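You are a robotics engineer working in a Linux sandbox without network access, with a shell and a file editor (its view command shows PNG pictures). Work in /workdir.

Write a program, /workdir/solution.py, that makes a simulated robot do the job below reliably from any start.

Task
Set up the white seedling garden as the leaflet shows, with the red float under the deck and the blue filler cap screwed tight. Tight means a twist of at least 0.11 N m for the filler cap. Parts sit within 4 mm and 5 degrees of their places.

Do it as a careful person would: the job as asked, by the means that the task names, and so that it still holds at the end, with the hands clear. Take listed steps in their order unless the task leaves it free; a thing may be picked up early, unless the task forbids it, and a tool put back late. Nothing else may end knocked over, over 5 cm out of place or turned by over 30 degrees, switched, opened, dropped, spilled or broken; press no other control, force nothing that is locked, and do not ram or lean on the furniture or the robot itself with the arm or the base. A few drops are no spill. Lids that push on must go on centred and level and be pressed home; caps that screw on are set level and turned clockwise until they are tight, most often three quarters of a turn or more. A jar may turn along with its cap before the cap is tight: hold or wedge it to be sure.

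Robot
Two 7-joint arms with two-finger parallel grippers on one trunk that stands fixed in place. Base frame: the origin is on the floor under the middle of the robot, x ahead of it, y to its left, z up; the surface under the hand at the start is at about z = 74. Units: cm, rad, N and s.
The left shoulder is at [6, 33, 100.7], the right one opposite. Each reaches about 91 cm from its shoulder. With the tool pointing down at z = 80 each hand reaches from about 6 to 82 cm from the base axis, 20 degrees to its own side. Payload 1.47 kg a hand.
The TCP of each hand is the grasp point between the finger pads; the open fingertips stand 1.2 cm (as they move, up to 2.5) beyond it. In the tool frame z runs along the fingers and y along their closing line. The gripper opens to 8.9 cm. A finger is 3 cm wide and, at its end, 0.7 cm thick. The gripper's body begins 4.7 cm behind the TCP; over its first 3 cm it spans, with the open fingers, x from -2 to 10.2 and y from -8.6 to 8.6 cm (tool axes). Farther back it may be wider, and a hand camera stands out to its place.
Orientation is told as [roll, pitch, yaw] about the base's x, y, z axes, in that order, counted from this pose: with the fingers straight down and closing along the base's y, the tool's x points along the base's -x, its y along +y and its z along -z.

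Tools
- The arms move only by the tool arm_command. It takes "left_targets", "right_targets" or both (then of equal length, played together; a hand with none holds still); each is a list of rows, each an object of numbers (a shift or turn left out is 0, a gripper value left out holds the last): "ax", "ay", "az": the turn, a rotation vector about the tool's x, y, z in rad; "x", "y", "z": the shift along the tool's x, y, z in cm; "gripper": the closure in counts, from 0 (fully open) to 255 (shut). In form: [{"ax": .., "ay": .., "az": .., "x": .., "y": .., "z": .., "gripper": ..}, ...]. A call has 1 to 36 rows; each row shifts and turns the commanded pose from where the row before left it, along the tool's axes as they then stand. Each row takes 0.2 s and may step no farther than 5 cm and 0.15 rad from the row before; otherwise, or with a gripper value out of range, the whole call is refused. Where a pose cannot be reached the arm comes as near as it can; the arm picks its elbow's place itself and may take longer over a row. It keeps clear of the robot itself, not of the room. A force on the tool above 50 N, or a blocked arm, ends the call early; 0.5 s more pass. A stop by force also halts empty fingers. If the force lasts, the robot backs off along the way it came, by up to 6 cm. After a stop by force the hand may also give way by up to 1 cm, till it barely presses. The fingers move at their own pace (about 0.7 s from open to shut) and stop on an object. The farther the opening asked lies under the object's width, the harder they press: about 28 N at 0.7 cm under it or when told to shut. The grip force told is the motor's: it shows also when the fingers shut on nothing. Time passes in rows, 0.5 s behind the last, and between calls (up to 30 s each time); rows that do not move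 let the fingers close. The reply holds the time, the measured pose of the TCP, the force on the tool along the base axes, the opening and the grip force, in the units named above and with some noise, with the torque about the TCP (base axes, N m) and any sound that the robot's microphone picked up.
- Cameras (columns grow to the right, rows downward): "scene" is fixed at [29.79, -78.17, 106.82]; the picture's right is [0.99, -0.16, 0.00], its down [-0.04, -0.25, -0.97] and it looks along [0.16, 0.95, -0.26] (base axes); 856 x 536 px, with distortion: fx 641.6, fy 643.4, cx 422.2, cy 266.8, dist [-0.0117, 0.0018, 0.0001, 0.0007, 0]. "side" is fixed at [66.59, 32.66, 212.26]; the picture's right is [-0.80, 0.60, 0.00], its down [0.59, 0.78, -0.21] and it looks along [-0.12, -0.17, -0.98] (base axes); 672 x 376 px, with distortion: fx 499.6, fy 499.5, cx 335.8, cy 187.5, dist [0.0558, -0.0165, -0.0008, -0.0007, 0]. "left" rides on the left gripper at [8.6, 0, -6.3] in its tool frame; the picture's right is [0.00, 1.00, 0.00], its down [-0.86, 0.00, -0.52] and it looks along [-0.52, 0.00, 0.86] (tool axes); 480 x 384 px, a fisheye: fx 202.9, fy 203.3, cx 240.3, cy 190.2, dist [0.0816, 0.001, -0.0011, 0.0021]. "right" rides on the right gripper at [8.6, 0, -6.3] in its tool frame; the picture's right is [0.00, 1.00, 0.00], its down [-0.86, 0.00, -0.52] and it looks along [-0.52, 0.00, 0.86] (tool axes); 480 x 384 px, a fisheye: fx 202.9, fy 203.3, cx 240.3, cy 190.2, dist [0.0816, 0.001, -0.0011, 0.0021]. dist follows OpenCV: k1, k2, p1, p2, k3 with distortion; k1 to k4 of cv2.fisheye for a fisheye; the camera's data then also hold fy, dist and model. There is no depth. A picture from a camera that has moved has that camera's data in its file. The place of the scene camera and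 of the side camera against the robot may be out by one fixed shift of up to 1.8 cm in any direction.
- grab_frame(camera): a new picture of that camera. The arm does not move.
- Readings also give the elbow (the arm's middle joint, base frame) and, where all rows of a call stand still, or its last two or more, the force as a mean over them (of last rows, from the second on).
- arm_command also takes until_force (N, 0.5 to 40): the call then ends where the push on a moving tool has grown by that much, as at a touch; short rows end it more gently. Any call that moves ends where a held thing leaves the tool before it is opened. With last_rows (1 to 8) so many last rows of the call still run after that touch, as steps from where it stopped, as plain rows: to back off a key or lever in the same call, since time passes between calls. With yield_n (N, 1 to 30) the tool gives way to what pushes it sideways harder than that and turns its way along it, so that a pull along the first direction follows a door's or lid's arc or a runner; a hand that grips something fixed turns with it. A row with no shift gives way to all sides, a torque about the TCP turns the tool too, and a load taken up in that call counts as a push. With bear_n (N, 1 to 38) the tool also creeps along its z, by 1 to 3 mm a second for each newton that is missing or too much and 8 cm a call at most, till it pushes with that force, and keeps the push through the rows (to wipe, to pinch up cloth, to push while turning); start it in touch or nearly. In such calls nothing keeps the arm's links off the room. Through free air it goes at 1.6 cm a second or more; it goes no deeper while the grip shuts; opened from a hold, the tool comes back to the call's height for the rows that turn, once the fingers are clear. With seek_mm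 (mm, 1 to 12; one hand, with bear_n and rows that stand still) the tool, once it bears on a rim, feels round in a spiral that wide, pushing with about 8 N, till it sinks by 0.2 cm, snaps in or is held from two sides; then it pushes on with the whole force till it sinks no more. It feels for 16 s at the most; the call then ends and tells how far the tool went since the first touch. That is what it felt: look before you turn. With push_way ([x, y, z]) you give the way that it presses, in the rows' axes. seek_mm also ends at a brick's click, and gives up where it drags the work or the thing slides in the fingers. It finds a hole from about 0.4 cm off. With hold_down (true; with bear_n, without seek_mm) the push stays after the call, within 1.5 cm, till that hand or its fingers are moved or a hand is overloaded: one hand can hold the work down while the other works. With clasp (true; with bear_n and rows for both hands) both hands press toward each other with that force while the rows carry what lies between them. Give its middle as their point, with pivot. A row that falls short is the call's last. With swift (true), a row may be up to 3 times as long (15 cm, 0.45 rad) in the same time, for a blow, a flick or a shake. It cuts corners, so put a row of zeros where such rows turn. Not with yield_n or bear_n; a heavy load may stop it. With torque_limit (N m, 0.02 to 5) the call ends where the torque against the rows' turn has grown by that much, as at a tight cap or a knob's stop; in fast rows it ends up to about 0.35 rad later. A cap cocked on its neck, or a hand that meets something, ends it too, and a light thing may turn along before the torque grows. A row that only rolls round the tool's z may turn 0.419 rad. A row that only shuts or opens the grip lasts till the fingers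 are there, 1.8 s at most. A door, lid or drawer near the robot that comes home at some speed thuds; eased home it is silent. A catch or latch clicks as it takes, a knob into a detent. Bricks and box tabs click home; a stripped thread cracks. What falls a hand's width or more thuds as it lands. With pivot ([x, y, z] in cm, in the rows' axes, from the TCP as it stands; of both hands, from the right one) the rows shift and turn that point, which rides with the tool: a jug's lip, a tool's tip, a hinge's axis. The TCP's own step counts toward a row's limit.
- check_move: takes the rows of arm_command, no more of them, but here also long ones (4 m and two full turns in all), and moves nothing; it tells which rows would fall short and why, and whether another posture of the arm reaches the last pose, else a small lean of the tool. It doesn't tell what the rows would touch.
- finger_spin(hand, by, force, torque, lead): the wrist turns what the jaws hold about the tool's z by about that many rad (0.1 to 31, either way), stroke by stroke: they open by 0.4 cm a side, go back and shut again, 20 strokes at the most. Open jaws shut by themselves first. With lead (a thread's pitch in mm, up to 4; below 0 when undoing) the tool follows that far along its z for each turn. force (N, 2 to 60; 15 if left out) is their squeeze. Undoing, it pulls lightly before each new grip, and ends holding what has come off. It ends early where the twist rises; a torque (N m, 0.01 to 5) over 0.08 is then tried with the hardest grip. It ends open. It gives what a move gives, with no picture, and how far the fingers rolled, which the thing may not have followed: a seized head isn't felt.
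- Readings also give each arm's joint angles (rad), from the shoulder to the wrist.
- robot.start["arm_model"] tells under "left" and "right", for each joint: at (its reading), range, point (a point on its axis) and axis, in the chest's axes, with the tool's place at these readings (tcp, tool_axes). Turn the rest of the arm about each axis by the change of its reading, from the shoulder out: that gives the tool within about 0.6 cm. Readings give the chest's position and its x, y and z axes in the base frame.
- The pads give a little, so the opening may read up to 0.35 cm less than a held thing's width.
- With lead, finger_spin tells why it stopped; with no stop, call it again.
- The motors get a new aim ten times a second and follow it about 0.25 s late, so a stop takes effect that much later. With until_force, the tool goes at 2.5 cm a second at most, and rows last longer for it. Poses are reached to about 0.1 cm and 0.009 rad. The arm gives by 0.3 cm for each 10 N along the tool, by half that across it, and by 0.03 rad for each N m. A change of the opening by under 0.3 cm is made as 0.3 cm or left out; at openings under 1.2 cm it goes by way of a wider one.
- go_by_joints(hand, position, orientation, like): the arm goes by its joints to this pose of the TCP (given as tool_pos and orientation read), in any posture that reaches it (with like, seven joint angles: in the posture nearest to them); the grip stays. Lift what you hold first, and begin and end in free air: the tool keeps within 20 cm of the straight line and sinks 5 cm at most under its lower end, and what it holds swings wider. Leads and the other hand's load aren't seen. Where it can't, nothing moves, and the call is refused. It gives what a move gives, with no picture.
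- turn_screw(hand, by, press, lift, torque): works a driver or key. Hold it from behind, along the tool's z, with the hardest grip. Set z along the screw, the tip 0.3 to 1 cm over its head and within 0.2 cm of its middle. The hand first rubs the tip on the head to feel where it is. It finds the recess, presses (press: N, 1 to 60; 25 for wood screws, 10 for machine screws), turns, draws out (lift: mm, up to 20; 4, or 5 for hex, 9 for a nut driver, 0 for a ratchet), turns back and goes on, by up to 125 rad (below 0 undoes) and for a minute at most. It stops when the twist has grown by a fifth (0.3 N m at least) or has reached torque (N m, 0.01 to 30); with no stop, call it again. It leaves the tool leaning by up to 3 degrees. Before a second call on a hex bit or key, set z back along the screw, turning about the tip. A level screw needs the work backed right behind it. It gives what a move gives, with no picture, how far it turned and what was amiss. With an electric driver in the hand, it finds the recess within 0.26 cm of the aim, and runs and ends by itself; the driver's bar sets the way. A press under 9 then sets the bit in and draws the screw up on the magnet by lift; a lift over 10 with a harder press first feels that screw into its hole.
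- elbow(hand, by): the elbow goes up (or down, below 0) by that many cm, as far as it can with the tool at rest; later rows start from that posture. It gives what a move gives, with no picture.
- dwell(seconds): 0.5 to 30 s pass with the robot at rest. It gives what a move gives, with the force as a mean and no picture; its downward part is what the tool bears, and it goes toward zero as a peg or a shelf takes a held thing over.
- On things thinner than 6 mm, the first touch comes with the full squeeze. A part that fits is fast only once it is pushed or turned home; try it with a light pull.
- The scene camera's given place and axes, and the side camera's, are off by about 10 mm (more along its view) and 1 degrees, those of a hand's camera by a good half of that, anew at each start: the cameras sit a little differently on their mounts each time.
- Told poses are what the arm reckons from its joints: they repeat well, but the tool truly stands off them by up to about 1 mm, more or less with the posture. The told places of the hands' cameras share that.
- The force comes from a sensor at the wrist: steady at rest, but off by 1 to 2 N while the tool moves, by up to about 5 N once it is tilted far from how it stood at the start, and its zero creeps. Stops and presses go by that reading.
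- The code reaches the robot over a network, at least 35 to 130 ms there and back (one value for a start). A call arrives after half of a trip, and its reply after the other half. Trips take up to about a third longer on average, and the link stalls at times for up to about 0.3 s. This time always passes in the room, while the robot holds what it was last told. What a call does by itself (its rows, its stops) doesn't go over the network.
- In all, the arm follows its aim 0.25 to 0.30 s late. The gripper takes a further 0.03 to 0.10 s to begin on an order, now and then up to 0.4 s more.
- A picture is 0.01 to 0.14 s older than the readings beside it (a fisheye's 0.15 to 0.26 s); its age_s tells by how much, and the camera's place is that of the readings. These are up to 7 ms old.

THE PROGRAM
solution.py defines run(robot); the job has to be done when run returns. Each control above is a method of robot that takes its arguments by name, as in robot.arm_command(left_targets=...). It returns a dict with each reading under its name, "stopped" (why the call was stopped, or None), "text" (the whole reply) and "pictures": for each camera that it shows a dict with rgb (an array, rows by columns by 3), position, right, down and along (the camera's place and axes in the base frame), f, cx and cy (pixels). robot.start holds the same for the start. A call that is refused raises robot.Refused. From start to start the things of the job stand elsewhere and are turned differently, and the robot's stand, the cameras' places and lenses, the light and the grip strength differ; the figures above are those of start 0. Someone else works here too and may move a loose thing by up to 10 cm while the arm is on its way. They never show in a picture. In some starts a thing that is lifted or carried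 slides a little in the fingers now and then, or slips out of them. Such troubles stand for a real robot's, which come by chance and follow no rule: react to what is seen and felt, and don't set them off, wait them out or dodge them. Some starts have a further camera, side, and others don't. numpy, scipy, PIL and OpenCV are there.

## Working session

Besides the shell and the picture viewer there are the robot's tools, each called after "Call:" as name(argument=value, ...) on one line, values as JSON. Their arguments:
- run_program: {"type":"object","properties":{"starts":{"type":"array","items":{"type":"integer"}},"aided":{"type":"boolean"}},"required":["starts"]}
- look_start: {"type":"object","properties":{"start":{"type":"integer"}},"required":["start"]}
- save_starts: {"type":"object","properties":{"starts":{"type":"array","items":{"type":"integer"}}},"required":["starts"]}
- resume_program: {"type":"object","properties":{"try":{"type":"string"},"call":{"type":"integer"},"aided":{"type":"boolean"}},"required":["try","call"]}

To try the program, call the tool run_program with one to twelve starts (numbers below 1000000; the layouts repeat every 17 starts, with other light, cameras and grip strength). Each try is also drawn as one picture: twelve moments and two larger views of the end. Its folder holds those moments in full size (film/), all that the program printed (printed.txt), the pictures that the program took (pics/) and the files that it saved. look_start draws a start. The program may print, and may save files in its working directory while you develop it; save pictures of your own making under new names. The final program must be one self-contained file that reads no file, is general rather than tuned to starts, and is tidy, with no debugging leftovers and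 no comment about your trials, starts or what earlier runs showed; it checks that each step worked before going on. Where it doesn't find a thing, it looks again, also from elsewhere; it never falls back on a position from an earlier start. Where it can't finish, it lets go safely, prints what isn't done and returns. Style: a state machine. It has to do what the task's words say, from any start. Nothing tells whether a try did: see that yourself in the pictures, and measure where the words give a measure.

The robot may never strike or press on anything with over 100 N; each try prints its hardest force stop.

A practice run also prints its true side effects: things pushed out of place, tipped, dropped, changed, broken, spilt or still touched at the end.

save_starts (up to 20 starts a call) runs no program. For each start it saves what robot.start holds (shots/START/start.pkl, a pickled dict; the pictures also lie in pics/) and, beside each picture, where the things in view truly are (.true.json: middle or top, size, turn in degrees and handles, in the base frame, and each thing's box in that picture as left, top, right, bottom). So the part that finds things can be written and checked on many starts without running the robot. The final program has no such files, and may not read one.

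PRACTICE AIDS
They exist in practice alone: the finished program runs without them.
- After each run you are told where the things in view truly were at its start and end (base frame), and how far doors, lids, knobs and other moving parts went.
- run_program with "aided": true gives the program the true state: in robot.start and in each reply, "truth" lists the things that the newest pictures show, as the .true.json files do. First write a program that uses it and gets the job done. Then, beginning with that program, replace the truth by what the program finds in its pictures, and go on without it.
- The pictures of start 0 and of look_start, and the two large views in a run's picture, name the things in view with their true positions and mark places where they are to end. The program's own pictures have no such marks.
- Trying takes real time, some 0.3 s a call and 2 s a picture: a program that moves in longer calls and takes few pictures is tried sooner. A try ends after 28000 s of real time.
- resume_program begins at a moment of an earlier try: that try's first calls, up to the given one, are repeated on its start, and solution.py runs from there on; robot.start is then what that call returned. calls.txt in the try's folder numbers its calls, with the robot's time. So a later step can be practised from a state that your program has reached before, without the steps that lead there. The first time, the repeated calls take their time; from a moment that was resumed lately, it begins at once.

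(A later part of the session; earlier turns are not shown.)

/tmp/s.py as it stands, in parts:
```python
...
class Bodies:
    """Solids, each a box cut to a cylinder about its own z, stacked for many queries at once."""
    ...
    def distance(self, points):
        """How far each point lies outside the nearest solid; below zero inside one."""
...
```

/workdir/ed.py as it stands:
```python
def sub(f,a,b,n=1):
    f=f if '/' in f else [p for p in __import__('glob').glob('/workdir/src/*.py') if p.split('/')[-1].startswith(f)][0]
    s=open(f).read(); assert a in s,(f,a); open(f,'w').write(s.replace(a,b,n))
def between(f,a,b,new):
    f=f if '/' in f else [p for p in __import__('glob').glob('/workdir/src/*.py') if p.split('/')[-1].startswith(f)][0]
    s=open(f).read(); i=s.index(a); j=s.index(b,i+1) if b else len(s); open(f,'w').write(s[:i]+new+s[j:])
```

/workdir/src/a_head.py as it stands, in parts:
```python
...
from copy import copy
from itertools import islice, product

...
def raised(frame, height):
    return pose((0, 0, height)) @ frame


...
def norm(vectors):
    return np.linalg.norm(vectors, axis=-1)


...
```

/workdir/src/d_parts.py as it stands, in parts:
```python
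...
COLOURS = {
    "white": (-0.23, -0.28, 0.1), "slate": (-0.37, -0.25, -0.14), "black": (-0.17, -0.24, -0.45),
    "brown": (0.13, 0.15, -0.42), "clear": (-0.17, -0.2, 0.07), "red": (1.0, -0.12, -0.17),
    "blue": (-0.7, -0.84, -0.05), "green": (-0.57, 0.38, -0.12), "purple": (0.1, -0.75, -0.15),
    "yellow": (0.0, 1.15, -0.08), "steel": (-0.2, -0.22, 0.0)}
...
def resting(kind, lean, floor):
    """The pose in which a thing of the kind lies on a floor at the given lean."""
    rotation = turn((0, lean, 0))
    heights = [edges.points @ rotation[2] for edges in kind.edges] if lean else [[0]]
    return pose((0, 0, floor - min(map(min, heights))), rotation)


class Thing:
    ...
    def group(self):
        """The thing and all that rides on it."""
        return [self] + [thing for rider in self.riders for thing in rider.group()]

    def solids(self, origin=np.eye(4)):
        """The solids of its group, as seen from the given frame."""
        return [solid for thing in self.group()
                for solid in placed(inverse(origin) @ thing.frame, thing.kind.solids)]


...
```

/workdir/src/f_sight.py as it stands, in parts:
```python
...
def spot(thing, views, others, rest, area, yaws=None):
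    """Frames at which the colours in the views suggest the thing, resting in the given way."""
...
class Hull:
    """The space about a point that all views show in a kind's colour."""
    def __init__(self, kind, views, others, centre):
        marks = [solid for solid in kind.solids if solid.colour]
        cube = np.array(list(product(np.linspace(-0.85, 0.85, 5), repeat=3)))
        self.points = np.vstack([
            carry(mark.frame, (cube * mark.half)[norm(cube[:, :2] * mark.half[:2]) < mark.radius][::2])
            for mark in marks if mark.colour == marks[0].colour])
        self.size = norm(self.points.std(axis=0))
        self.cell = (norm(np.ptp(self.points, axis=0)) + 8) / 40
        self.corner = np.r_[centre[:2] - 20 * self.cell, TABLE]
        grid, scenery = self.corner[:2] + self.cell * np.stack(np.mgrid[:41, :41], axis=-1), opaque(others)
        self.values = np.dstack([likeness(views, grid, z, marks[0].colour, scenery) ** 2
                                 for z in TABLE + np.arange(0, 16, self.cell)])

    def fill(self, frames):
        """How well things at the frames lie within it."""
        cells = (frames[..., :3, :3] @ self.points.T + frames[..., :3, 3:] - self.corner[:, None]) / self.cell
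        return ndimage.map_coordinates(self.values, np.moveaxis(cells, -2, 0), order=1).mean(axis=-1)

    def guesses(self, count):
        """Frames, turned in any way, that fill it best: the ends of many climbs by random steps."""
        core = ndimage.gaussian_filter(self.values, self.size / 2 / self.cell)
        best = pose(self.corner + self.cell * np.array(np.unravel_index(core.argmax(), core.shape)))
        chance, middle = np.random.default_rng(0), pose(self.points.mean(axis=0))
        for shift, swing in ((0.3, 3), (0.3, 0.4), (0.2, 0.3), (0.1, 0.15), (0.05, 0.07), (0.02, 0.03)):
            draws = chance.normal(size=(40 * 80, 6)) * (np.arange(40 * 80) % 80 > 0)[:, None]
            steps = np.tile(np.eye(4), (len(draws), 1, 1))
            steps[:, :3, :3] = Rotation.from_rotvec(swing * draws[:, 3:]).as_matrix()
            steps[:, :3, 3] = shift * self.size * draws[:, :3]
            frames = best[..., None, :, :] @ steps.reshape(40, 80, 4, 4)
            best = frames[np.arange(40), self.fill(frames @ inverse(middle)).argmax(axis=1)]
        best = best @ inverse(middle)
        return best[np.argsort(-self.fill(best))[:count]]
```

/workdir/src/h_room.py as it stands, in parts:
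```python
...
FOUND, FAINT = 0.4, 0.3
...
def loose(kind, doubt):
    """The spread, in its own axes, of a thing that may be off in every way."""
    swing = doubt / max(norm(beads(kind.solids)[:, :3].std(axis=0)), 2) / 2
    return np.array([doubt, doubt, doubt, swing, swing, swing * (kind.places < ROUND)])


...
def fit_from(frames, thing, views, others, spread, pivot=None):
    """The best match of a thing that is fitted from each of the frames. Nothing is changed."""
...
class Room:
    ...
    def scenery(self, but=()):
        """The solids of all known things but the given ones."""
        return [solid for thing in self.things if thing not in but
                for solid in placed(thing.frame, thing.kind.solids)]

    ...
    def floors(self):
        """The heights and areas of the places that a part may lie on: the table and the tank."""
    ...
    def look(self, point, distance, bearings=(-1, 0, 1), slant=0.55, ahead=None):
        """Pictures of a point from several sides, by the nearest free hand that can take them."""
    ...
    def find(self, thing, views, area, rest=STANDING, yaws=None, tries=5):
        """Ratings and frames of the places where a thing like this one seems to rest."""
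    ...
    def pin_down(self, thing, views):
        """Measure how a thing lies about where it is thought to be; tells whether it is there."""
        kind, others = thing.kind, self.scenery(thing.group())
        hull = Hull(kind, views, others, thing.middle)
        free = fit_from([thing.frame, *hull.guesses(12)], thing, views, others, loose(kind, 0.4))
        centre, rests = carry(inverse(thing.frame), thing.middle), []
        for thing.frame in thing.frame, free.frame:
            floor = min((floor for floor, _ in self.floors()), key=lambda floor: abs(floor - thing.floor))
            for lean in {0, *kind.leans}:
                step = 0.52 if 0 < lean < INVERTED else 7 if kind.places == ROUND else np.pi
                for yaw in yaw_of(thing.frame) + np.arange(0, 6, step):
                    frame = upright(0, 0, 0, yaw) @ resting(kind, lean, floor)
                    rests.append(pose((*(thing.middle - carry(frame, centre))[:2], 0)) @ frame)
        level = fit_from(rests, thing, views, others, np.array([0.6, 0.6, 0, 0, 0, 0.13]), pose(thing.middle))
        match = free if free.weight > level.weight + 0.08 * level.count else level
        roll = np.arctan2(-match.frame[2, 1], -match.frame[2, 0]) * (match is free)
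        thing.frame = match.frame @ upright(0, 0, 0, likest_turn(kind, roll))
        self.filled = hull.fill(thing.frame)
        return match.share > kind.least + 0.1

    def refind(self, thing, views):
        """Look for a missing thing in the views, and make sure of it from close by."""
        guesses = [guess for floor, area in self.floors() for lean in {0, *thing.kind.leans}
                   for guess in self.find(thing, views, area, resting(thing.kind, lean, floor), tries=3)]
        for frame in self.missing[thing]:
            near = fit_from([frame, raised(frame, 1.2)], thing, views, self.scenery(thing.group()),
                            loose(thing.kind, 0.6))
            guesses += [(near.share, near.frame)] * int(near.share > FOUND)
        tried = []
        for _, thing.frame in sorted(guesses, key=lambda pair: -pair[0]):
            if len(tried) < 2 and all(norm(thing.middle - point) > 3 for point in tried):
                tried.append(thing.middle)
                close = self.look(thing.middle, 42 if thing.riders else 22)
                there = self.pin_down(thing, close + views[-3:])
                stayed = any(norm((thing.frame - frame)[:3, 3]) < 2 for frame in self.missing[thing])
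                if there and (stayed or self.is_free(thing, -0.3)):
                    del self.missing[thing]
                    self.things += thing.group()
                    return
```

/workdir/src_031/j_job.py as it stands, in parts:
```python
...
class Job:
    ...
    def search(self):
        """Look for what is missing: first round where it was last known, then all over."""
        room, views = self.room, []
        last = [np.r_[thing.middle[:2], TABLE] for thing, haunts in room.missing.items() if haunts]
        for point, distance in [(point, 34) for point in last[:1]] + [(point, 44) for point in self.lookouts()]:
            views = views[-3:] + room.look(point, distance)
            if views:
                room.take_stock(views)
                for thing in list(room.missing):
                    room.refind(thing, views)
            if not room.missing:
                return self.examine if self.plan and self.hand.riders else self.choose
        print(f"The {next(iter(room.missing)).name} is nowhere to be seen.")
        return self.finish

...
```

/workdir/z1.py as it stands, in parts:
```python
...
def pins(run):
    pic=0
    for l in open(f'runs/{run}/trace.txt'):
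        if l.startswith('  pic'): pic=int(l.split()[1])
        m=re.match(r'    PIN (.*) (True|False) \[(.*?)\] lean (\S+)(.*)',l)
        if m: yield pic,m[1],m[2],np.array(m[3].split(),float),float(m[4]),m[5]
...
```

```bash
cd /workdir && cat dev/log.py dev/drop.py z1.py x3.py plans.py build.sh y7.py
```

```text
import pickle, os, traceback, time, io, base64, zlib
np.set_printoptions(precision=2, suppress=True, linewidth=200)
LOG, SNAPS, DEV = [], {}, {'job': None, 'stop': None}
_trace = open('trace.txt', 'w')
def note(*a): print(*a, file=_trace, flush=True)
def six(f): return np.r_[f[:3, 3], np.degrees(turn_of(f))]
KINDS = {k.name: k for k in [TANK, DECK, FLOAT, CAP, CUP, PLUG, DOME, POST, BAR, RACK, STAND, SHEET] + MARKERS}
def room_state(room):
    ix = lambda b: None if b is None else b.side if isinstance(b, Hand) else room.things.index(b) if b in room.things else None
    return dict(things=[(t.name, ix(t.base), t.local if ix(t.base) is not None else t.frame) for t in room.things], top=room.top,
                hands=[(h.correction, h.doubt, h.wood, h.home) for h in room.hands])
def set_room(room, s):
    room.things = [Thing(KINDS[n]) for n, _, _ in s['things']]; room.top = s['top']; room.unknown = []; room.missing = {}; room.tank = next((t for t in room.things if t.kind is TANK), None)
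    for h, (h.correction, h.doubt, h.wood, h.home) in zip(room.hands, s['hands']): h.riders = []
    for t, (_, b, local) in zip(room.things, s['things']):
        t.mount(None if b is None else getattr(room, b) if isinstance(b, str) else room.things[b], local)
def plain(r): return {k: v for k, v in r.items() if k not in ('pictures', 'text')}
class _P(pickle.Pickler):
    def persistent_id(s, o):
        if isinstance(o, type) and globals().get(o.__name__) is o: return 'class ' + o.__name__
        if isinstance(o, Kind): return 'kind ' + o.name
        if isinstance(o, Hand): return 'hand ' + o.side
        if isinstance(o, View): return 'none -'
def snapshot(job):
    room = job.room; f = io.BytesIO()
    _P(f).dump(({k: v for k, v in vars(job).items() if k not in ('room', 'views')}, {k: v for k, v in vars(room).items() if k not in ('robot', 'readings', 'left', 'right', 'hands')},
                [{k: v for k, v in vars(h).items() if k not in ('room', 'arm')} for h in room.hands]))
    return dict(blob=f.getvalue(), start=DEV['start'], readings=plain(room.readings))
def restore(robot, s):
    DEV['start'] = s['start']
    room = Room.__new__(Room); room.robot, room.readings = robot, s['start']
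    room.left, room.right = room.hands = [Hand(room, side) for side in HANDS]
    room.readings = {**s['readings'], 'stopped': None}
    class U(pickle.Unpickler):
        def persistent_load(s, i):
            a, b = i.split(' ', 1)
            return globals()[b] if a == 'class' else KINDS[b] if a == 'kind' else getattr(room, b) if a == 'hand' else None
    j, r, hs = U(io.BytesIO(s['blob'])).load()
    job = Job.__new__(Job); job.room, job.views = room, []; vars(job).update(j); vars(room).update(r)
    for h, d in zip(room.hands, hs): vars(h).update(d)
    return job
class Counted:
    def __init__(s, robot): s.r, s.n, s.start, s.Refused = robot, 0, robot.start, robot.Refused
    def __getattr__(s, name):
        def f(**a):
            s.n += 1
            r = getattr(s.r, name)(**a)
            if name == 'grab_frame': DEV['truth'] = r.get('truth')
            return r
        return f
_view_init = View.__init__
def _logged(self, hand, picture):
    _view_init(self, hand, picture)
    self.number = len(LOG)
    LOG.append((hand.side, plain(hand.room.readings), dict(picture, truth=DEV.get('truth')), room_state(hand.room)))
    note(f'  pic {self.number}')
View.__init__ = _logged
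_call = Room.call
def _told(self, control, **a):
    t = self.readings['time_s']; s = _call(self, control, **a); r = self.readings
    side = a.get('hand') or ('left' if 'left_targets' in a else 'right')
    if control == 'go_by_joints':
        note(f"  go {side} {np.array(a['position'])} q {np.array(r[side+'_joint angles'])} dq {np.abs(np.array(r[side+'_joint angles'])-a['like']).max():.2f} dp {norm(np.array(r[side+'_tool_pos'])-a['position']):.2f} w {r[side+'_gripper_width']} {r['time_s']-t:.1f}s {s or ''}")
    elif control == 'dwell' and DEV.get('state') == 'tighten' and r[DEV['job'].hand.side + '_torque'][2] > 0.05:
        note('  dwell', r[DEV['job'].hand.side + '_wrist_force'], r[DEV['job'].hand.side + '_torque'])
    elif control != 'dwell':
        o = {k: v for k, v in a.items() if not k.endswith('targets') and k not in ('push_way', 'pivot')}
        note(f"  {control[:3]} {o or ''} {r[side+'_tool_pos']} m{(getattr(self, side).frame - getattr(self, side).aim)[:3, 3]} F {r[side+'_wrist_force']} T {r[side+'_torque']} w {r[side+'_gripper_width']} g {r[side+'_grip_force']} el {np.array(r[side+'_elbow'])[1]} {r['time_s']-t:.1f}s {(s or '')[:17] + (s or '')[28:90]}".replace(', ', ','))
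    extra = [(k, v) for k, v in r.items() if k not in ('pictures', 'text', 'stopped', 'time_s', 'truth') and not k.startswith(('left', 'right', 'chest', 'stopped'))]
    if extra and extra != DEV.get('extra'): note('     !', extra)
    DEV['extra'] = extra
    if any('leant' in k for k, _ in extra): _print('LEANT', extra[0][0])
    if DEV.get('text'): note(r['text'])
    return s
Room.call = _told
TRUE = {'tank': ('tank', 3.5), 'deck': ('deck', 1.1), 'float': ('float', 4.1), 'net cup': ('cup', 2.5), 'plug': ('plug', 2.6), 'dome': ('dome', 2.3), 'post': ('post', 8.5), 'marker': ('marker', 2.3)}
def error(thing, frame):
    k = TRUE.get(thing.name if 'marker' not in thing.name else 'marker'); T = DEV.get('truth')
    if not k or not T: return ''
    T = T['things'] if isinstance(T, dict) else T
    e = [carry(frame, (0, 0, k[1])) - t['centre'] for t in T if k[0] in t['name']]
    return f' e {min(e, key=norm).round(1)}' if e and min(map(norm, e)) < 4 else ''
_fit = fit
def fit(thing, views, others, spread, pivot=None, alone=False):
    m = _fit(thing, views, others, spread, pivot, alone)
    if DEV['job'] and DEV.get('state') not in ('survey', 'search') and not DEV.get('quiet') and not (np.ndim(spread) == 1 and spread[0] == 0.05):
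        p = thing.frame if pivot is None else pivot
        d = inverse(p) @ m.frame @ inverse(thing.frame) @ p
        note(f"    fit {thing.name} {m.share:.2f} {m.hits:.0f} d {six(d)}{error(thing, m.frame)}")
    return m
_fit_from = fit_from
def fit_from(frames, thing, views, others, spread, pivot=None):
    DEV['quiet'] = True; m = _fit_from(frames, thing, views, others, spread, pivot); DEV['quiet'] = False
    p = thing.frame if pivot is None else pivot
    note(f"    best {thing.name} {m.share:.2f} {m.hits:.0f} d {six(inverse(p) @ m.frame @ inverse(thing.frame) @ p)} lean {lean_of(m.frame):.2f}{error(thing, m.frame)}")
    return m
_find = Room.find
def find(self, thing, views, area, rest=STANDING, **o):
    r = _find(self, thing, views, area, rest, **o)
    if r: note(f"    find {thing.name} lean {lean_of(rest):.1f} z {rest[2, 3]:.0f}", *[f"{s:.2f}{f[:2, 3].round(1)}" for s, f in r[:4]])
    return r
Room.find = find
_seated = Room.is_seated
def is_seated(self, part, views):
    r = _seated(self, part, views)
    if not r: note('    DOUBT', part.name, len(views))
    return r
Room.is_seated = is_seated
_pin = Room.pin_down
def pin_down(self, thing, views):
    r = _pin(self, thing, views); note('    PIN', thing.name, r, thing.middle, f'lean {lean_of(thing.frame):.2f}', error(thing, thing.frame)); return r
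Room.pin_down = pin_down
_print = print
def print(*a, **k):
    if not k: _print('SAY', *a, file=_trace, flush=True)
    _print(*a, **k) if k or not str(a[0]).startswith('Setback') and len(str(a[0])) < 60 else None
def dump():
    pickle.dump(LOG, open('log.pkl', 'wb')); pickle.dump(SNAPS, open('snaps.pkl', 'wb'))
def traced(name):
    inner = getattr(Job, name)
    def state(job):
        n = job.room.robot.n + DEV.get('offset', 0); DEV['state'] = name
        SNAPS[n, name] = snapshot(job)
        if DEV['stop'] and DEV['stop'](job, name): return None
        o = f"[{n}] {name.upper()} t={job.room.readings['time_s']:.0f}"
        if name == 'approach': o += f" {job.step.name} {job.part.frame[:2,3]} {job.hand.side} cost {job.plan.cost:.1f} tilt {lean_of(job.plan.hold @ pose(rotation=TOOL_DOWN)):.2f}{'' if job.step.base else ' ASIDE'}{'' if job.plan.slide is None else ' DRAW'}"
        if name in ('release', 'tighten'): o += f" off {six(inverse(job.seat_of(job.step)) @ job.part.frame)}"
        note(o)
        return inner(job)
    state.__name__ = name
    setattr(Job, name, state)
for _n in 'survey choose approach grasp carry aim seat tighten release check search recover examine put_down draw finish'.split():
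    if hasattr(Job, _n): traced(_n)
RESUME = None
def run(robot):
    robot = Counted(robot); t0 = time.process_time()
    try:
        if RESUME:
            (DEV['offset'], name), s = pickle.loads(zlib.decompress(base64.b64decode(RESUME))); job = restore(robot, s)
        else:
            DEV['start'] = plain(robot.start); job = Job(robot); name = 'survey'
        DEV['job'] = job
        job.run(getattr(job, name))
    except Exception:
        traceback.print_exc()
    note('cpu', time.process_time() - t0)
    dump()
# practice hook: let go of some parts on purpose during their carry, or grip them off their planned hold
def _rng():
    if 'rng' not in DEV:
        r = DEV['rng'] = np.random.default_rng(int(abs(sum(DEV['start']['left_joint angles']) * 1e6 + LOG[0][2]['rgb'].sum())) if LOG else 1)
        groups = [[s.name for s in st] for st in STAGES]
        picks = r.choice(len(groups), size=NDROPS + NSLIDES, replace=False, p=np.array(WEIGHTS) / sum(WEIGHTS))
        names = [str(r.choice(groups[k])) for k in picks]
        DEV['drops'], DEV['slides'] = names[:NDROPS], names[NDROPS:]
        note('HOOK plan', DEV['drops'], DEV['slides'])
    return DEV['rng']
NDROPS, NSLIDES, WEIGHTS = 3, 0, [1, .4, 1, 2, 2, 2, 1.5, 1, .4]
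_travel = Hand.travel
def travel(self, goal):
    job = DEV['job']; r = _rng()
    if self.riders and DEV['state'] == 'carry' and job.step.base and job.step.name in DEV['drops']:
        stops = np.vstack([self.joints, self.route(goal)]); DEV['drops'].remove(job.step.name)
        places = self.arm.tools(stops)[:, :3, 3]; s = np.r_[0, np.cumsum(norm(np.diff(places, axis=0)) + 1e-3)]
        u = r.uniform(0, .95) * s[-1]; k = np.searchsorted(s, u)
        for joints in list(stops[1:k]) + [np.array([np.interp(u, s, c) for c in stops.T])]:
            tool = self.arm.tools(joints[None])[0]
            self.room.call("go_by_joints", hand=self.side, position=tool[:3, 3].tolist(), orientation=Rotation.from_matrix(tool[:3, :3] @ TOOL_DOWN).as_euler("xyz").tolist(), like=joints.tolist())
            self.trail.append(joints)
        way = unit(places[k] - places[k - 1]) * min(2.0, (s[k] - u) / 3); way[2] = max(way[2], 0)
        d = dict(zip('xyz', (self.frame[:3, :3].T @ way).tolist()))
        note('HOOK drop', job.step.name, 'at', job.part.middle)
        self.command([{**d, 'gripper': int(np.interp(self.opening + 2, *GRIP_COUNTS))}, d, d]); self.set_opening(0); self.aim = self.frame
        raise Setback(f"the {self.side} arm was stopped, or lost its load, on its way")
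    _travel(self, goal)
Hand.travel = travel
_open_to = Hand.set_opening
def set_opening(self, opening):
    job = DEV['job']; r = _rng()
    if opening == 0 and DEV['state'] == 'grasp' and job.step.name in DEV['slides']:
        DEV['slides'].remove(job.step.name); first = self.frame
        off = pose((0, 0, r.uniform(0, 0.6))) @ first @ nudge((r.uniform(-1, 1), 0, 0, 0, r.uniform(-.2, .2), 0)); off = raised(off, 1.6 * norm(turn_of(inverse(first) @ off)))
        self.shift(off, until_force=3); DEV['fake'] = inverse(first) @ job.part.frame
        note('HOOK slide', job.step.name, six(inverse(self.frame) @ first))
    _open_to(self, opening)
Hand.set_opening = set_opening
_carry = Job.carry
def _fooled(job):
    if DEV.get('fake') is not None: job.part.local = DEV.pop('fake')
    return _carry(job)
_fooled.__name__ = 'carry'
Job.carry = _fooled
from show import *
import re,time
def pins(run):
    pic=0
    for l in open(f'runs/{run}/trace.txt'):
        if l.startswith('  pic'): pic=int(l.split()[1])
        m=re.match(r'    PIN (.*) (True|False) \[(.*?)\] lean (\S+)(.*)',l)
        if m: yield pic,m[1],m[2],np.array(m[3].split(),float),float(m[4]),m[5]
if __name__=='__main__':
  ims=[];labels=[]
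  for run in sys.argv[1:]:
    run=run.replace('_','_start'); L,S,room=load(run)
    for pic,name,ok,mid,lean,e in pins(run):
        views=[at(L,room,i) for i in range(pic-5,pic+1)]; views=views[3:]+views[:3]
        t=Thing(KINDS[name],resting(KINDS[name],lean,74)); t.frame=pose(mid-t.middle)@t.frame; DEV['truth']=L[pic][2]['truth']
        t0=time.time(); ok2=room.pin_down(t,views); m=fit(t,views,room.scenery(),standing(.05))
        T=DEV['truth'] or []; k=TRUE.get(name if 'marker' not in name else 'marker'); e2=min([t.middle-x['centre'] for x in T if k and k[0] in x['name']] or [np.zeros(3)],key=norm)
        print(run[-3:],pic,name,ok,mid,lean,'->',ok2,t.middle,f'lean {lean_of(t.frame):.2f} share {m.share:.2f} n {m.count} fill {room.filled:.2f} free {room.is_free(t,-.3)}',e2.round(1),f'{time.time()-t0:.0f}s')
        if ok2: ims.append(overlay(views[1],[t],t.middle,4,300,room.scenery(),1.2,True)); labels.append(f'{run[-3:]}:{pic}')
  lib.grid(ims,5,'v/a.png',labels)
from show import *
def job_at(run,call,state):
    S=pickle.load(open(f'runs/{run}/snaps.pkl','rb')); return restore(Stub(),S[call,state])
if __name__=='__main__':
    j=job_at('028_start80',104,'carry'); room,hand=j.room,j.hand
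    for hold in (j.plan.hold,inverse(j.part.local)):
        seat=j.seat_of(j.step); print(six(hold),way_to_seat(j.plan._replace(hold=hold),j.step,seat,room.obstacles(hand)).cost)
        for h in (0,5.7):
            goal=raised(seat,h)@hold; print(' wrist',norm(goal[:3,3]-24.7*goal[:3,2]-hand.arm.shoulder))
            q,g=hand.arm.solve(np.repeat(goal[None],7,0),hand.arm.seeds(np.repeat(goal[None],7,0)),np.array(ELBOW_OFFSETS)); print(g,hand.arm.slack(q),hand.gaps(q,Bodies(room.obstacles(hand)),hand.beads()).min(1))
    print([t.name for t in j.targets],j.spots)
"""plans.py [layouts] : offline planner check through all steps"""
from show import *
R=pickle.load(open('rooms.pkl','rb'))
def make(n):
    start,st=R[n]; room=Room.__new__(Room); room.readings=start; room.left,room.right=room.hands=[Hand(room,x) for x in HANDS]; set_room(room,st)
    for h in room.hands:
        y=min(32,room.wall-22) if h.side=='left' else -46
        c,j=h.postures([[upright(30,y,114,a)@pose(rotation=TOOL_DOWN)] for a in range(6)],Bodies(room.obstacles(h)),h.beads()); h.home=j[np.argmin(c)]
    job=Job.__new__(Job); job.room=room; job.placed={'tank':room.tank}; job.spots=[]; job.plan=None
    return room,job
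if __name__=='__main__':
  import builtins
  for n in map(int,sys.argv[1:]):
    room,job=make(n); o=f'{n}:'; t0=time.time()
    while job.open_steps():
        r=job.choose()
        if r==job.approach:
            if job.plan.slide is not None: o+=f' DRAW{job.plan.slide[:2].round()}/{job.plan.cost:.1f}'; job.part.frame=pose(job.plan.slide)@job.part.frame; continue
            p=job.plan; t=np.arcsin(p.hold[2,0]); 
            if p.cost>2.6 or not job.step.base or job.step.kind in (CAP,BAR): o+=f" {job.step.name[:3]}{p.hand.side[0].upper()}{t*100:+.0f}/{p.cost:.1f}{'' if job.step.base else 'ASIDE'}"
        else:
            job.step=job.open_steps()[0][0]; job.part=[t for t in room.things if t.kind is job.step.kind and t not in job.placed.values()][0]; o+=f' [NO {job.step.name} {job.part.frame[:2,3].round()}]'
        job.part.mount(job.placed[job.step.base],job.step.seat); job.placed[job.step.name]=job.part
    print(o,round(time.time()-t0),flush=True)
#!/bin/bash
# build.sh [dev files...] : concatenates src/*.py (+ dev files) into solution.py
cd /workdir; cat src/*.py "$@" | cat -s > /tmp/s.py
python3 - <<'P'
import re
s=open('/tmp/s.py').read()
s=re.sub(r'\n+(?=(def |class |# -----))',lambda m:'\n\n\n',s)
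s=re.sub(r'(# -----[^\n]*)\n+(?=def |class )',r'\1\n\n',s)
s=re.sub(r'(\n    [^\n]*\n)\n(?=[A-Z#])',r'\1\n\n',s)
open('/workdir/solution.py','w').write(s.rstrip()+'\n')
P
python3 -m py_compile solution.py && wc -l solution.py
from x3 import *
import time
j=job_at('031_start110',786,'choose'); room=j.room
step=j.open_steps()[0][0]; part=[t for t in room.things if t.kind is step.kind][0]; seat=j.seat_of(step)
print(six(part.frame),len(j.spots))
for cost,grip,hold in holds_for(part):
    for hand in room.hands:
        plan=Plan(0,hand,grip,hold); ob=room.obstacles(hand,[part],later=True)
        print(hand.side,six(hold),way_to_part(plan,part,ob).cost,way_to_seat(plan,step,seat,ob).cost)
        sp=np.vstack([finger_beads(o) for o in (grip.opening,grip.width)]); g=Bodies(ob).distance(carry(part.frame@hold,sp[:,:3]))-sp[:,3]; print('   finger gap',g.min(),carry(part.frame@hold,sp[np.argmin(g),:3]))
        for spin in spins(2):
            goal=seat@spin@hold; sp=np.vstack([PALM_BEADS,finger_beads(3.2)]); g=Bodies(ob).distance(carry(goal,sp[:,:3]))-sp[:,3]
            G=np.repeat(goal[None],7,0); q,ok=hand.arm.solve(G,hand.arm.seeds(G),np.array(ELBOW_OFFSETS))
            print('   seat gap',g.min().round(2),sp[np.argmin(g)],'z',goal[:3,2],ok.astype(int),hand.arm.slack(q),hand.gaps(q,Bodies(ob),sp)[:,:14].min(1))
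```

```bash
cd /workdir && cat show.py && python3 - <<'P'
s=open('z1.py').read()
s=s.replace("def pins(run):","TRUE = {'tank': ('tank', 3.5), 'deck': ('deck', 1.1), 'float': ('float', 4.1), 'net cup': ('cup', 2.5), 'plug': ('plug', 2.6), 'dome': ('dome', 2.3), 'post': ('post', 8.5), 'marker': ('marker', 2.3)}\ndef pins(run):")
open('z1.py','w').write(s)
P
python3 z1.py 031_106 031_107 031_109 031_110 031_111 031_112
```

```text
"""show.py RUN pic:thing[:half] ... -> v/a.png; thing index/name in the room state of the NEXT picture (after the fits)"""
from off import *
_o=open; exec(open('dev/log.py').read().split("_view_init =")[0].replace("open('trace.txt', 'w')","sys.stdout"))
def load(run):
    L=pickle.load(open(glob.glob(f'runs/{run}*')[0]+'/log.pkl','rb')); S=pickle.load(open(glob.glob(f'runs/{run}*')[0]+'/snaps.pkl','rb'))
    s=list(S.values())[-1]; room=Room.__new__(Room); room.readings=s['start']; room.left,room.right=room.hands=[Hand(room,x) for x in HANDS]
    return L,S,room
def at(L,room,i):
    side,rd,p,st=L[i]; set_room(room,st); room.readings=rd; v=View(getattr(room,side),p); v.pic=p; return v
def whole(v,room,dots=True,gain=1.3,scale=1.5):
    im=cv2.resize((255*np.clip(v.pic['rgb']*gain/255,0,1)**.8).astype(np.uint8),None,fx=scale,fy=scale,interpolation=cv2.INTER_CUBIC); B=opaque(room.scenery())
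    for t in room.things if dots else []:
        if t.kind.edges:
            for u in (v.project(visible_edges(t,v,B,True)[0])+.5)*scale-.5: cv2.circle(im,(int(u[0]*16),int(u[1]*16)),10,(255,0,255),-1,cv2.LINE_AA,4)
    return im
if __name__=='__main__':
    L,S,room=load(sys.argv[1]); ims=[]
    for a in sys.argv[2:]:
        i=int(a.strip('n')); ims.append(whole(at(L,room,i),room,'n' not in a))
    lib.grid(ims,2 if len(ims)<5 else 3,'v/a.png',sys.argv[2:])
106 77 plug True [53.41 26.41 77.77] 0.0 -> True [53.41 26.41 77.77] lean 0.00 share 0.81 n 366 fill 0.45 free True [ 0.  -0.1  1.2] 5s
106 138 yellow marker False [ 41.61 -33.77  74.14] 1.57 -> True [ 41.02 -32.65  75.21] lean 1.55 share 0.65 n 520 fill 0.71 free True [-15.   -9.4  -1. ] 4s
106 141 yellow marker False [ 38.49 -34.2   74.14] 1.57 -> True [ 40.56 -32.72  75.15] lean 1.56 share 0.63 n 521 fill 0.66 free True [-15.4  -9.4  -1. ] 4s
106 147 yellow marker False [ 42.87 -34.69  74.14] 1.57 -> True [ 40.94 -32.69  75.13] lean 1.57 share 0.65 n 524 fill 0.71 free True [-15.1  -9.4  -1.1] 3s
106 150 yellow marker True [ 48.14 -21.15  74.53] 0.2 -> True [ 48.04 -21.13  74.19] lean 0.04 share 0.85 n 100 fill 0.00 free False [-8.   2.2 -2. ] 3s
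106 156 yellow marker False [ 42.5  -34.7   74.14] 1.57 -> True [ 40.96 -32.68  75.13] lean 1.57 share 0.67 n 433 fill 0.69 free True [-15.   -9.4  -1.1] 4s
106 159 yellow marker True [ 48.66 -20.99  74.14] 1.57 -> True [ 55.92 -23.16  76.14] lean 1.57 share 0.69 n 361 fill 0.00 free True [-0.1  0.1 -0.1] 3s
107 42 cap True [ 66.79 -15.09  82.16] 1.57 -> True [ 66.8  -15.14  82.23] lean 0.69 share 0.87 n 280 fill 0.89 free True [0. 0. 0.] 4s
109 42 cap True [ 29.84 -26.63  74.88] 3.14 -> True [ 29.85 -26.62  74.89] lean 0.00 share 0.90 n 288 fill 0.85 free True [0. 0. 0.] 4s
110 41 cap True [ 42.58 -32.83  74.89] 0.0 -> True [ 42.57 -32.83  74.89] lean 0.00 share 0.93 n 288 fill 0.84 free True [0. 0. 0.] 4s
110 98 dome False [ 66.44 -14.39  83.18] 1.57 -> False [ 66.46 -14.65  83.18] lean 1.57 share 0.48 n 386 fill 0.11 free True [-11.8 -43.1   6.9] 5s
110 101 dome True [52.79 32.79 76.35] 3.14 -> True [52.72 32.74 76.35] lean 3.14 share 0.67 n 294 fill 0.31 free True [ 0.1 -0.3  0. ] 4s
110 122 dome True [40.26 -4.52 76.78] 1.57 -> True [40.26 -4.52 76.78] lean 1.57 share 0.74 n 609 fill 0.71 free True [0.1 0.2 0.3] 6s
110 131 dome True [42.35 -5.76 76.25] 0.0 -> True [41.83 -5.77 76.25] lean 0.00 share 0.76 n 600 fill 0.63 free True [-0.5 -0.3 -0. ] 6s
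110 154 purple marker True [ 59.38 -26.52  74.14] 1.57 -> True [ 59.36 -26.53  74.13] lean 1.57 share 0.93 n 513 fill 0.74 free True [-0.1 -0.   0. ] 5s
111 67 net cup False [57.95 -0.32 77.07] 0.0 -> False [57.95 -0.32 77.08] lean 0.00 share 0.00 n 0 fill 0.00 free True [ 1.8 -2.1 -5.9] 2s
111 70 net cup True [56.07  1.94 83.48] 0.0 -> True [56.06  1.93 83.48] lean 0.00 share 0.53 n 344 fill 0.77 free True [-0.1  0.1  0.5] 5s
111 93 plug True [32.84 23.32 77.77] 0.0 -> True [32.84 23.31 77.76] lean 0.00 share 0.70 n 387 fill 0.38 free True [-0.1  0.1  1.2] 5s
111 152 yellow marker False [ 36.22 -48.66  74.14] 1.57 -> True [ 35.91 -47.58  75.1 ] lean 1.58 share 0.57 n 453 fill 0.68 free True [ -9.2 -17.3  -0.1] 4s
111 155 yellow marker True [ 45.08 -30.4   75.85] 0.21 -> True [ 45.08 -30.27  75.26] lean 1.60 share 0.78 n 449 fill 0.52 free True [-0.   0.   0.1] 4s
111 163 yellow marker True [ 45.42 -31.57  74.16] 0.22 -> True [ 45.1  -30.29  75.21] lean 1.59 share 0.78 n 513 fill 0.46 free True [0. 0. 0.] 4s
112 42 cap True [ 42.48 -29.02  74.88] 3.14 -> True [ 42.48 -29.02  74.89] lean 0.00 share 0.94 n 288 fill 0.85 free True [0. 0. 0.] 4s
```

View /workdir/v/a.png

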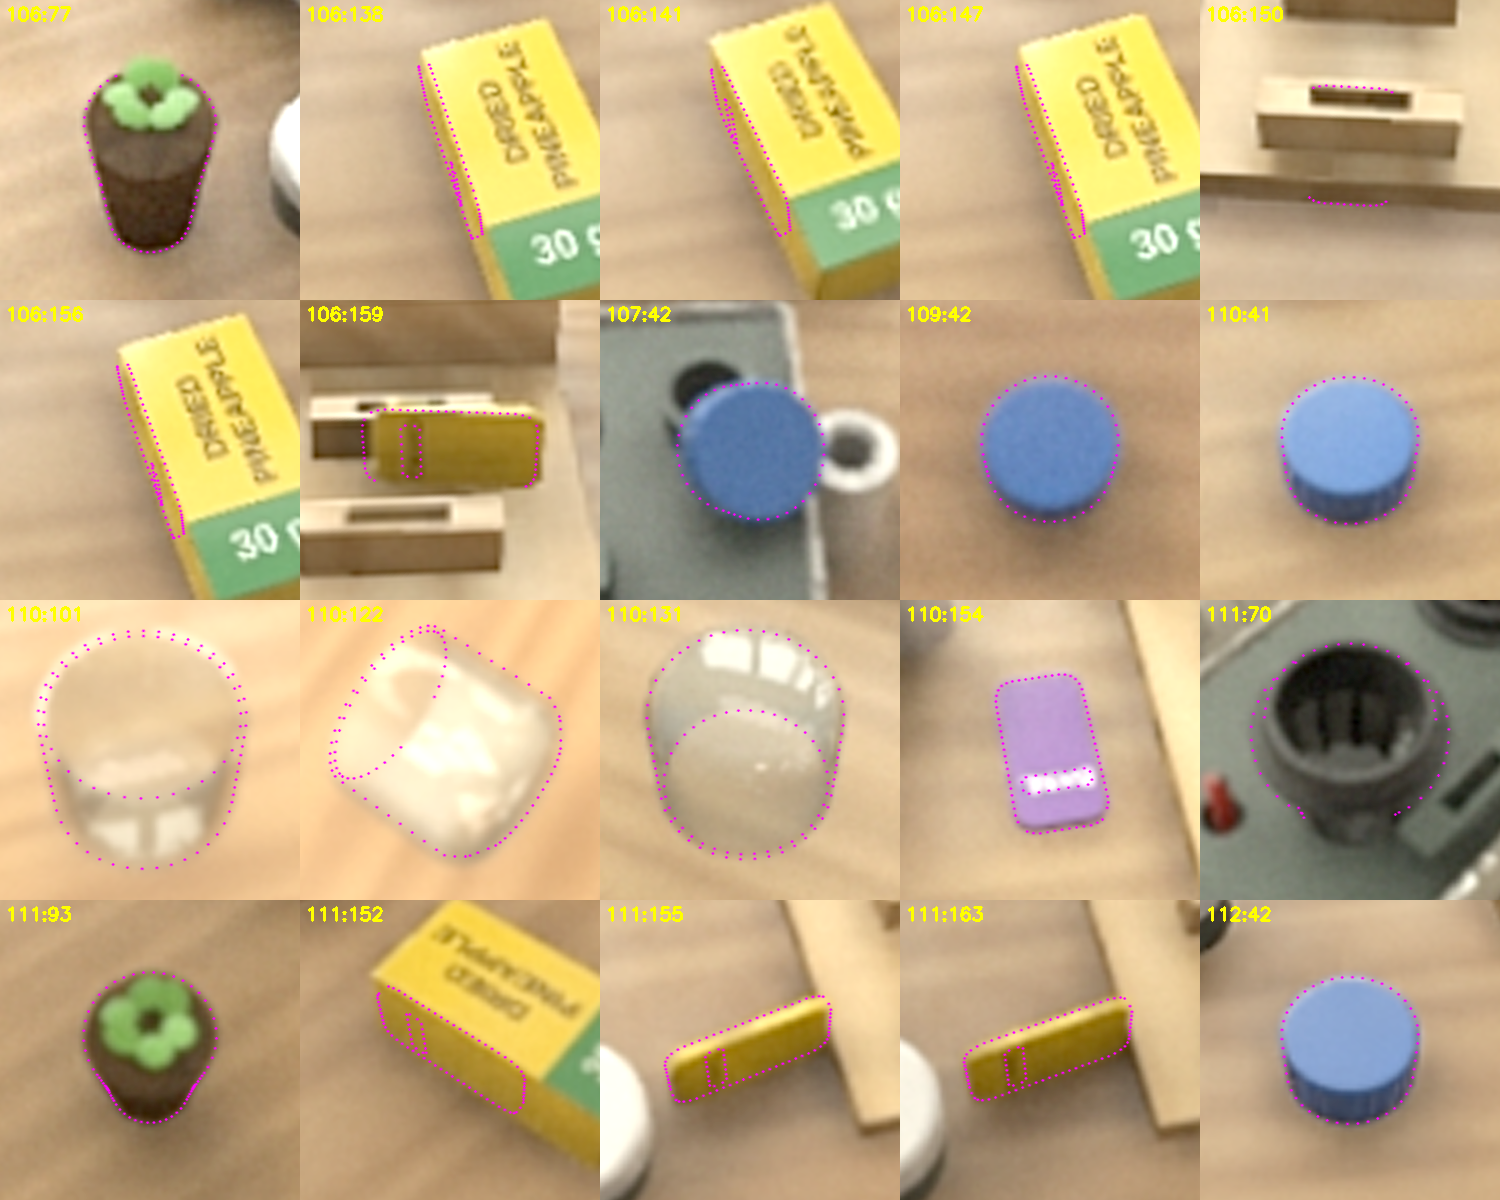

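```bash
cd /workdir && python3 - <<'P'
from ed import *
sub('f','''    def guesses(self, count):''','''    def surplus(self, thing):
        """The share of it that lies well outside of a thing."""
        points = self.corner + self.cell * np.argwhere(self.values > 0.7 * self.fill(thing.frame))
        return np.sum(Bodies(thing.solids()).distance(points) > 1.2) / (len(points) + 1)

    def guesses(self, count):''')
sub('h','self.filled = hull.fill(thing.frame)','self.filled = hull.fill(thing.frame), hull.surplus(thing)')
P
sed -i 's/fill {room.filled:.2f}/fill {room.filled[0]:.2f} surplus {room.filled[1]:.2f}/' z1.py; cat off.py | head -20; ./build.sh; python3 z1.py 031_106 031_107 031_109 031_110 031_111 031_112 | cut -d' ' -f1-4 --complement | sed 's/.*->//' 
```

```text
import glob,pickle,json,sys,time
for f in sorted(glob.glob('/workdir/src/*.py')): exec(compile(open(f).read(),f,'exec'))
import lib
np.set_printoptions(precision=2,suppress=True,linewidth=170)
def truth(n):
    n%=17; T={}
    for k in (n,n+17,n+34):
        for f in glob.glob(f'/workdir/shots/{k}/pics/*.true.json'):
            for t in json.load(open(f))['things']: T[(t['name'],tuple(np.round(t['centre'])))]=t
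    return list(T.values())
class Stub:
    class Refused(Exception): pass
def replay(folder):
    L=pickle.load(open(folder+'/log.pkl','rb')); r=Stub(); r.start={**L[0][1],'pictures':{L[0][0]:L[0][2],L[1][0]:L[1][2]}}
    room=Room(r); V=[]
    for e in L:
        side,rd,p=e[:3]
        room.readings=rd; h=room.left if side=='left' else room.right
        v=View(h,p); v.pic=p; v.rd=rd; v.extra=e[3:] ; V.append(v)
    return room,V
1990 solution.py
 True [53.41 26.41 77.77] lean 0.00 share 0.81 n 366 fill 0.45 surplus 0.06 free True [ 0.  -0.1  1.2] 4s
 True [ 41.02 -32.65  75.21] lean 1.55 share 0.65 n 520 fill 0.71 surplus 0.50 free True [-15.   -9.4  -1. ] 4s
 True [ 40.56 -32.72  75.15] lean 1.56 share 0.63 n 521 fill 0.66 surplus 0.62 free True [-15.4  -9.4  -1. ] 5s
 True [ 40.94 -32.69  75.13] lean 1.57 share 0.65 n 524 fill 0.71 surplus 0.40 free True [-15.1  -9.4  -1.1] 5s
 True [ 48.04 -21.13  74.19] lean 0.04 share 0.85 n 100 fill 0.00 surplus 0.99 free False [-8.   2.2 -2. ] 3s
 True [ 40.96 -32.68  75.13] lean 1.57 share 0.67 n 433 fill 0.69 surplus 0.47 free True [-15.   -9.4  -1.1] 4s
 True [ 55.92 -23.16  76.14] lean 1.57 share 0.69 n 361 fill 0.00 surplus 1.00 free True [-0.1  0.1 -0.1] 3s
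 True [ 66.8  -15.14  82.23] lean 0.69 share 0.87 n 280 fill 0.89 surplus 0.08 free True [0. 0. 0.] 4s
 True [ 29.85 -26.62  74.89] lean 0.00 share 0.90 n 288 fill 0.85 surplus 0.21 free True [0. 0. 0.] 4s
 True [ 42.57 -32.83  74.89] lean 0.00 share 0.93 n 288 fill 0.84 surplus 0.07 free True [0. 0. 0.] 4s
 False [ 66.46 -14.65  83.18] lean 1.57 share 0.48 n 386 fill 0.11 surplus 0.93 free True [-11.8 -43.1   6.9] 4s
 True [52.72 32.74 76.35] lean 3.14 share 0.67 n 294 fill 0.31 surplus 0.86 free True [ 0.1 -0.3  0. ] 3s
 True [40.26 -4.52 76.78] lean 1.57 share 0.74 n 609 fill 0.71 surplus 0.13 free True [0.1 0.2 0.3] 5s
 True [41.83 -5.77 76.25] lean 0.00 share 0.76 n 600 fill 0.63 surplus 0.38 free True [-0.5 -0.3 -0. ] 5s
 True [ 59.36 -26.53  74.13] lean 1.57 share 0.93 n 513 fill 0.74 surplus 0.16 free True [-0.1 -0.   0. ] 3s
 False [57.95 -0.32 77.08] lean 0.00 share 0.00 n 0 fill 0.00 surplus 1.00 free True [ 1.8 -2.1 -5.9] 2s
 True [56.06  1.93 83.48] lean 0.00 share 0.53 n 344 fill 0.77 surplus 0.42 free True [-0.1  0.1  0.5] 4s
 True [32.84 23.31 77.76] lean 0.00 share 0.70 n 387 fill 0.38 surplus 0.13 free True [-0.1  0.1  1.2] 4s
 True [ 35.91 -47.58  75.1 ] lean 1.58 share 0.57 n 453 fill 0.68 surplus 0.58 free True [ -9.2 -17.3  -0.1] 4s
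 True [ 45.08 -30.27  75.26] lean 1.60 share 0.78 n 449 fill 0.52 surplus 0.01 free True [-0.   0.   0.1] 4s
 True [ 45.1  -30.29  75.21] lean 1.59 share 0.78 n 513 fill 0.46 surplus 0.00 free True [0. 0. 0.] 4s
 True [ 42.48 -29.02  74.89] lean 0.00 share 0.94 n 288 fill 0.85 surplus 0.06 free True [0. 0. 0.] 4s
```

```bash
cd /workdir && python3 - <<'P'
from ed import *
between('f','    def surplus(self, thing):','    def guesses(self, count):','''    def admits(self, thing):
        """Whether a thing lies within it and accounts for most of it; a dull colour tells nothing."""
        fill = self.fill(thing.frame)
        points = self.corner + self.cell * np.argwhere(self.values >= 0.7 * fill)
        return not self.vivid or fill > 0.25 and np.mean(Bodies(thing.solids()).distance(points) > 1.2) < 0.3

''')
sub('f','''        self.size = norm(self.points.std(axis=0))
''','''        self.size, self.vivid = norm(self.points.std(axis=0)), norm(COLOURS[marks[0].colour][:2]) > 0.6
''')
sub('h','''        hull = Hull(kind, views, others, thing.middle)
        free = fit_from([thing.frame, *hull.guesses(12)], thing, views, others, loose(kind, 0.4))
''','''        hull = Hull(kind, views, others, thing.middle) if kind.pinches else None
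        starts = [thing.frame, *hull.guesses(12)] if hull else [thing.frame]
        free = fit_from(starts, thing, views, others, loose(kind, 0.4))
''')
sub('h','''        self.filled = hull.fill(thing.frame), hull.surplus(thing)
        return match.share > kind.least + 0.1
''','''        return match.share > kind.least + 0.1 and (not hull or hull.admits(thing))
''')
between('h','    def refind(self, thing, views):','                close = self.look(','''    def refind(self, thing, views, tried):
        """Look for a missing thing in the views, and make sure of it from close by.

        tried lists the points at which it has been looked for in vain.
        """
        others, guesses = self.scenery(thing.group()), []
        for (floor, area), lean in product(self.floors(), {0, *thing.kind.leans}):
            rest = resting(thing.kind, lean, floor)
            guesses += self.find(thing, views, area, rest, tries=3)
            propped = spot(thing, views, others, raised(rest, 1.5), area)[:2] if thing.kind.pinches else []
            guesses += [(0.3 * score, frame) for frame, score in propped if score > 0.3]
        for frame in self.missing[thing]:
            near = fit_from([frame, raised(frame, 1.2)], thing, views, others, loose(thing.kind, 0.6))
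            guesses += [(near.share, near.frame)] * int(near.share > FOUND)
        most = len(tried) + 2
        for _, thing.frame in sorted(guesses, key=lambda pair: -pair[0]):
            if len(tried) < most and all(norm(thing.middle - point) > 3 for point in tried):
                tried.append(thing.middle)
''')
sub('j','''        room, views = self.room, []
        last =''','''        room, views, tried = self.room, [], {}
        last =''')
sub('j','room.refind(thing, views)','room.refind(thing, views, tried.setdefault(thing, []))')
sub('a','from itertools import islice, product','from itertools import product')
P
grep -n islice src/*.py; cat ed.py; sed -i 's/fill {room.filled\[0\]:.2f} surplus {room.filled\[1\]:.2f} //' z1.py; (python3 plans.py 0 1 2 3 4 5 6 7 8 > o1.txt 2>&1 &) ; python3 plans.py 9 10 11 12 13 14 15 16 > o2.txt 2>&1; sleep 20; cat o1.txt o2.txt
```

```text
def sub(f,a,b,n=1):
    f=f if '/' in f else [p for p in __import__('glob').glob('/workdir/src/*.py') if p.split('/')[-1].startswith(f)][0]
    s=open(f).read(); assert a in s,(f,a); open(f,'w').write(s.replace(a,b,n))
def between(f,a,b,new):
    f=f if '/' in f else [p for p in __import__('glob').glob('/workdir/src/*.py') if p.split('/')[-1].startswith(f)][0]
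    s=open(f).read(); i=s.index(a); j=s.index(b,i+1) if b else len(s); open(f,'w').write(s[:i]+new+s[j:])
0: filR+0/0.6 lamL+0/0.5 13
1: filR+0/0.7 lamR+0/0.6 18
2: filR+0/0.6 netL+52/2.8 lamR+0/1.0 24
3: DRAW[-5.  0.]/3.4 filR+15/1.8 lamR+0/1.0 22
4: filR+0/0.4 lamL+0/2.0 14
5: filR+0/0.4 lamR+15/1.3 12
6: filR+30/1.4 posR+78/3.3 DRAW[-5.  0.]/0.2 lamL+78/3.2 29
7: filR+15/2.1 lamR+0/1.2 12
8: filR+0/0.5 DRAW[-5.  0.]/0.1 lamR+0/0.3 15
9: filR+0/0.9 lamR+0/0.5 14
10: filR+0/0.7 lamR+0/0.3 17
11: filR+15/0.9 lamL+15/1.5 23
12: filR+15/1.3 netL+60/2.8 lamR+30/2.5 24
13: filR+30/1.7 lamL+60/2.8 22
14: filR+0/0.6 pluL+69/2.9 lamR+0/0.9 16
15: filR+0/0.4 lamR+0/1.1 16
16: filR+0/0.6 lamR+0/0.5 17
```

```bash
cd /workdir && ./build.sh dev/log.py
```

```text
2186 solution.py
```

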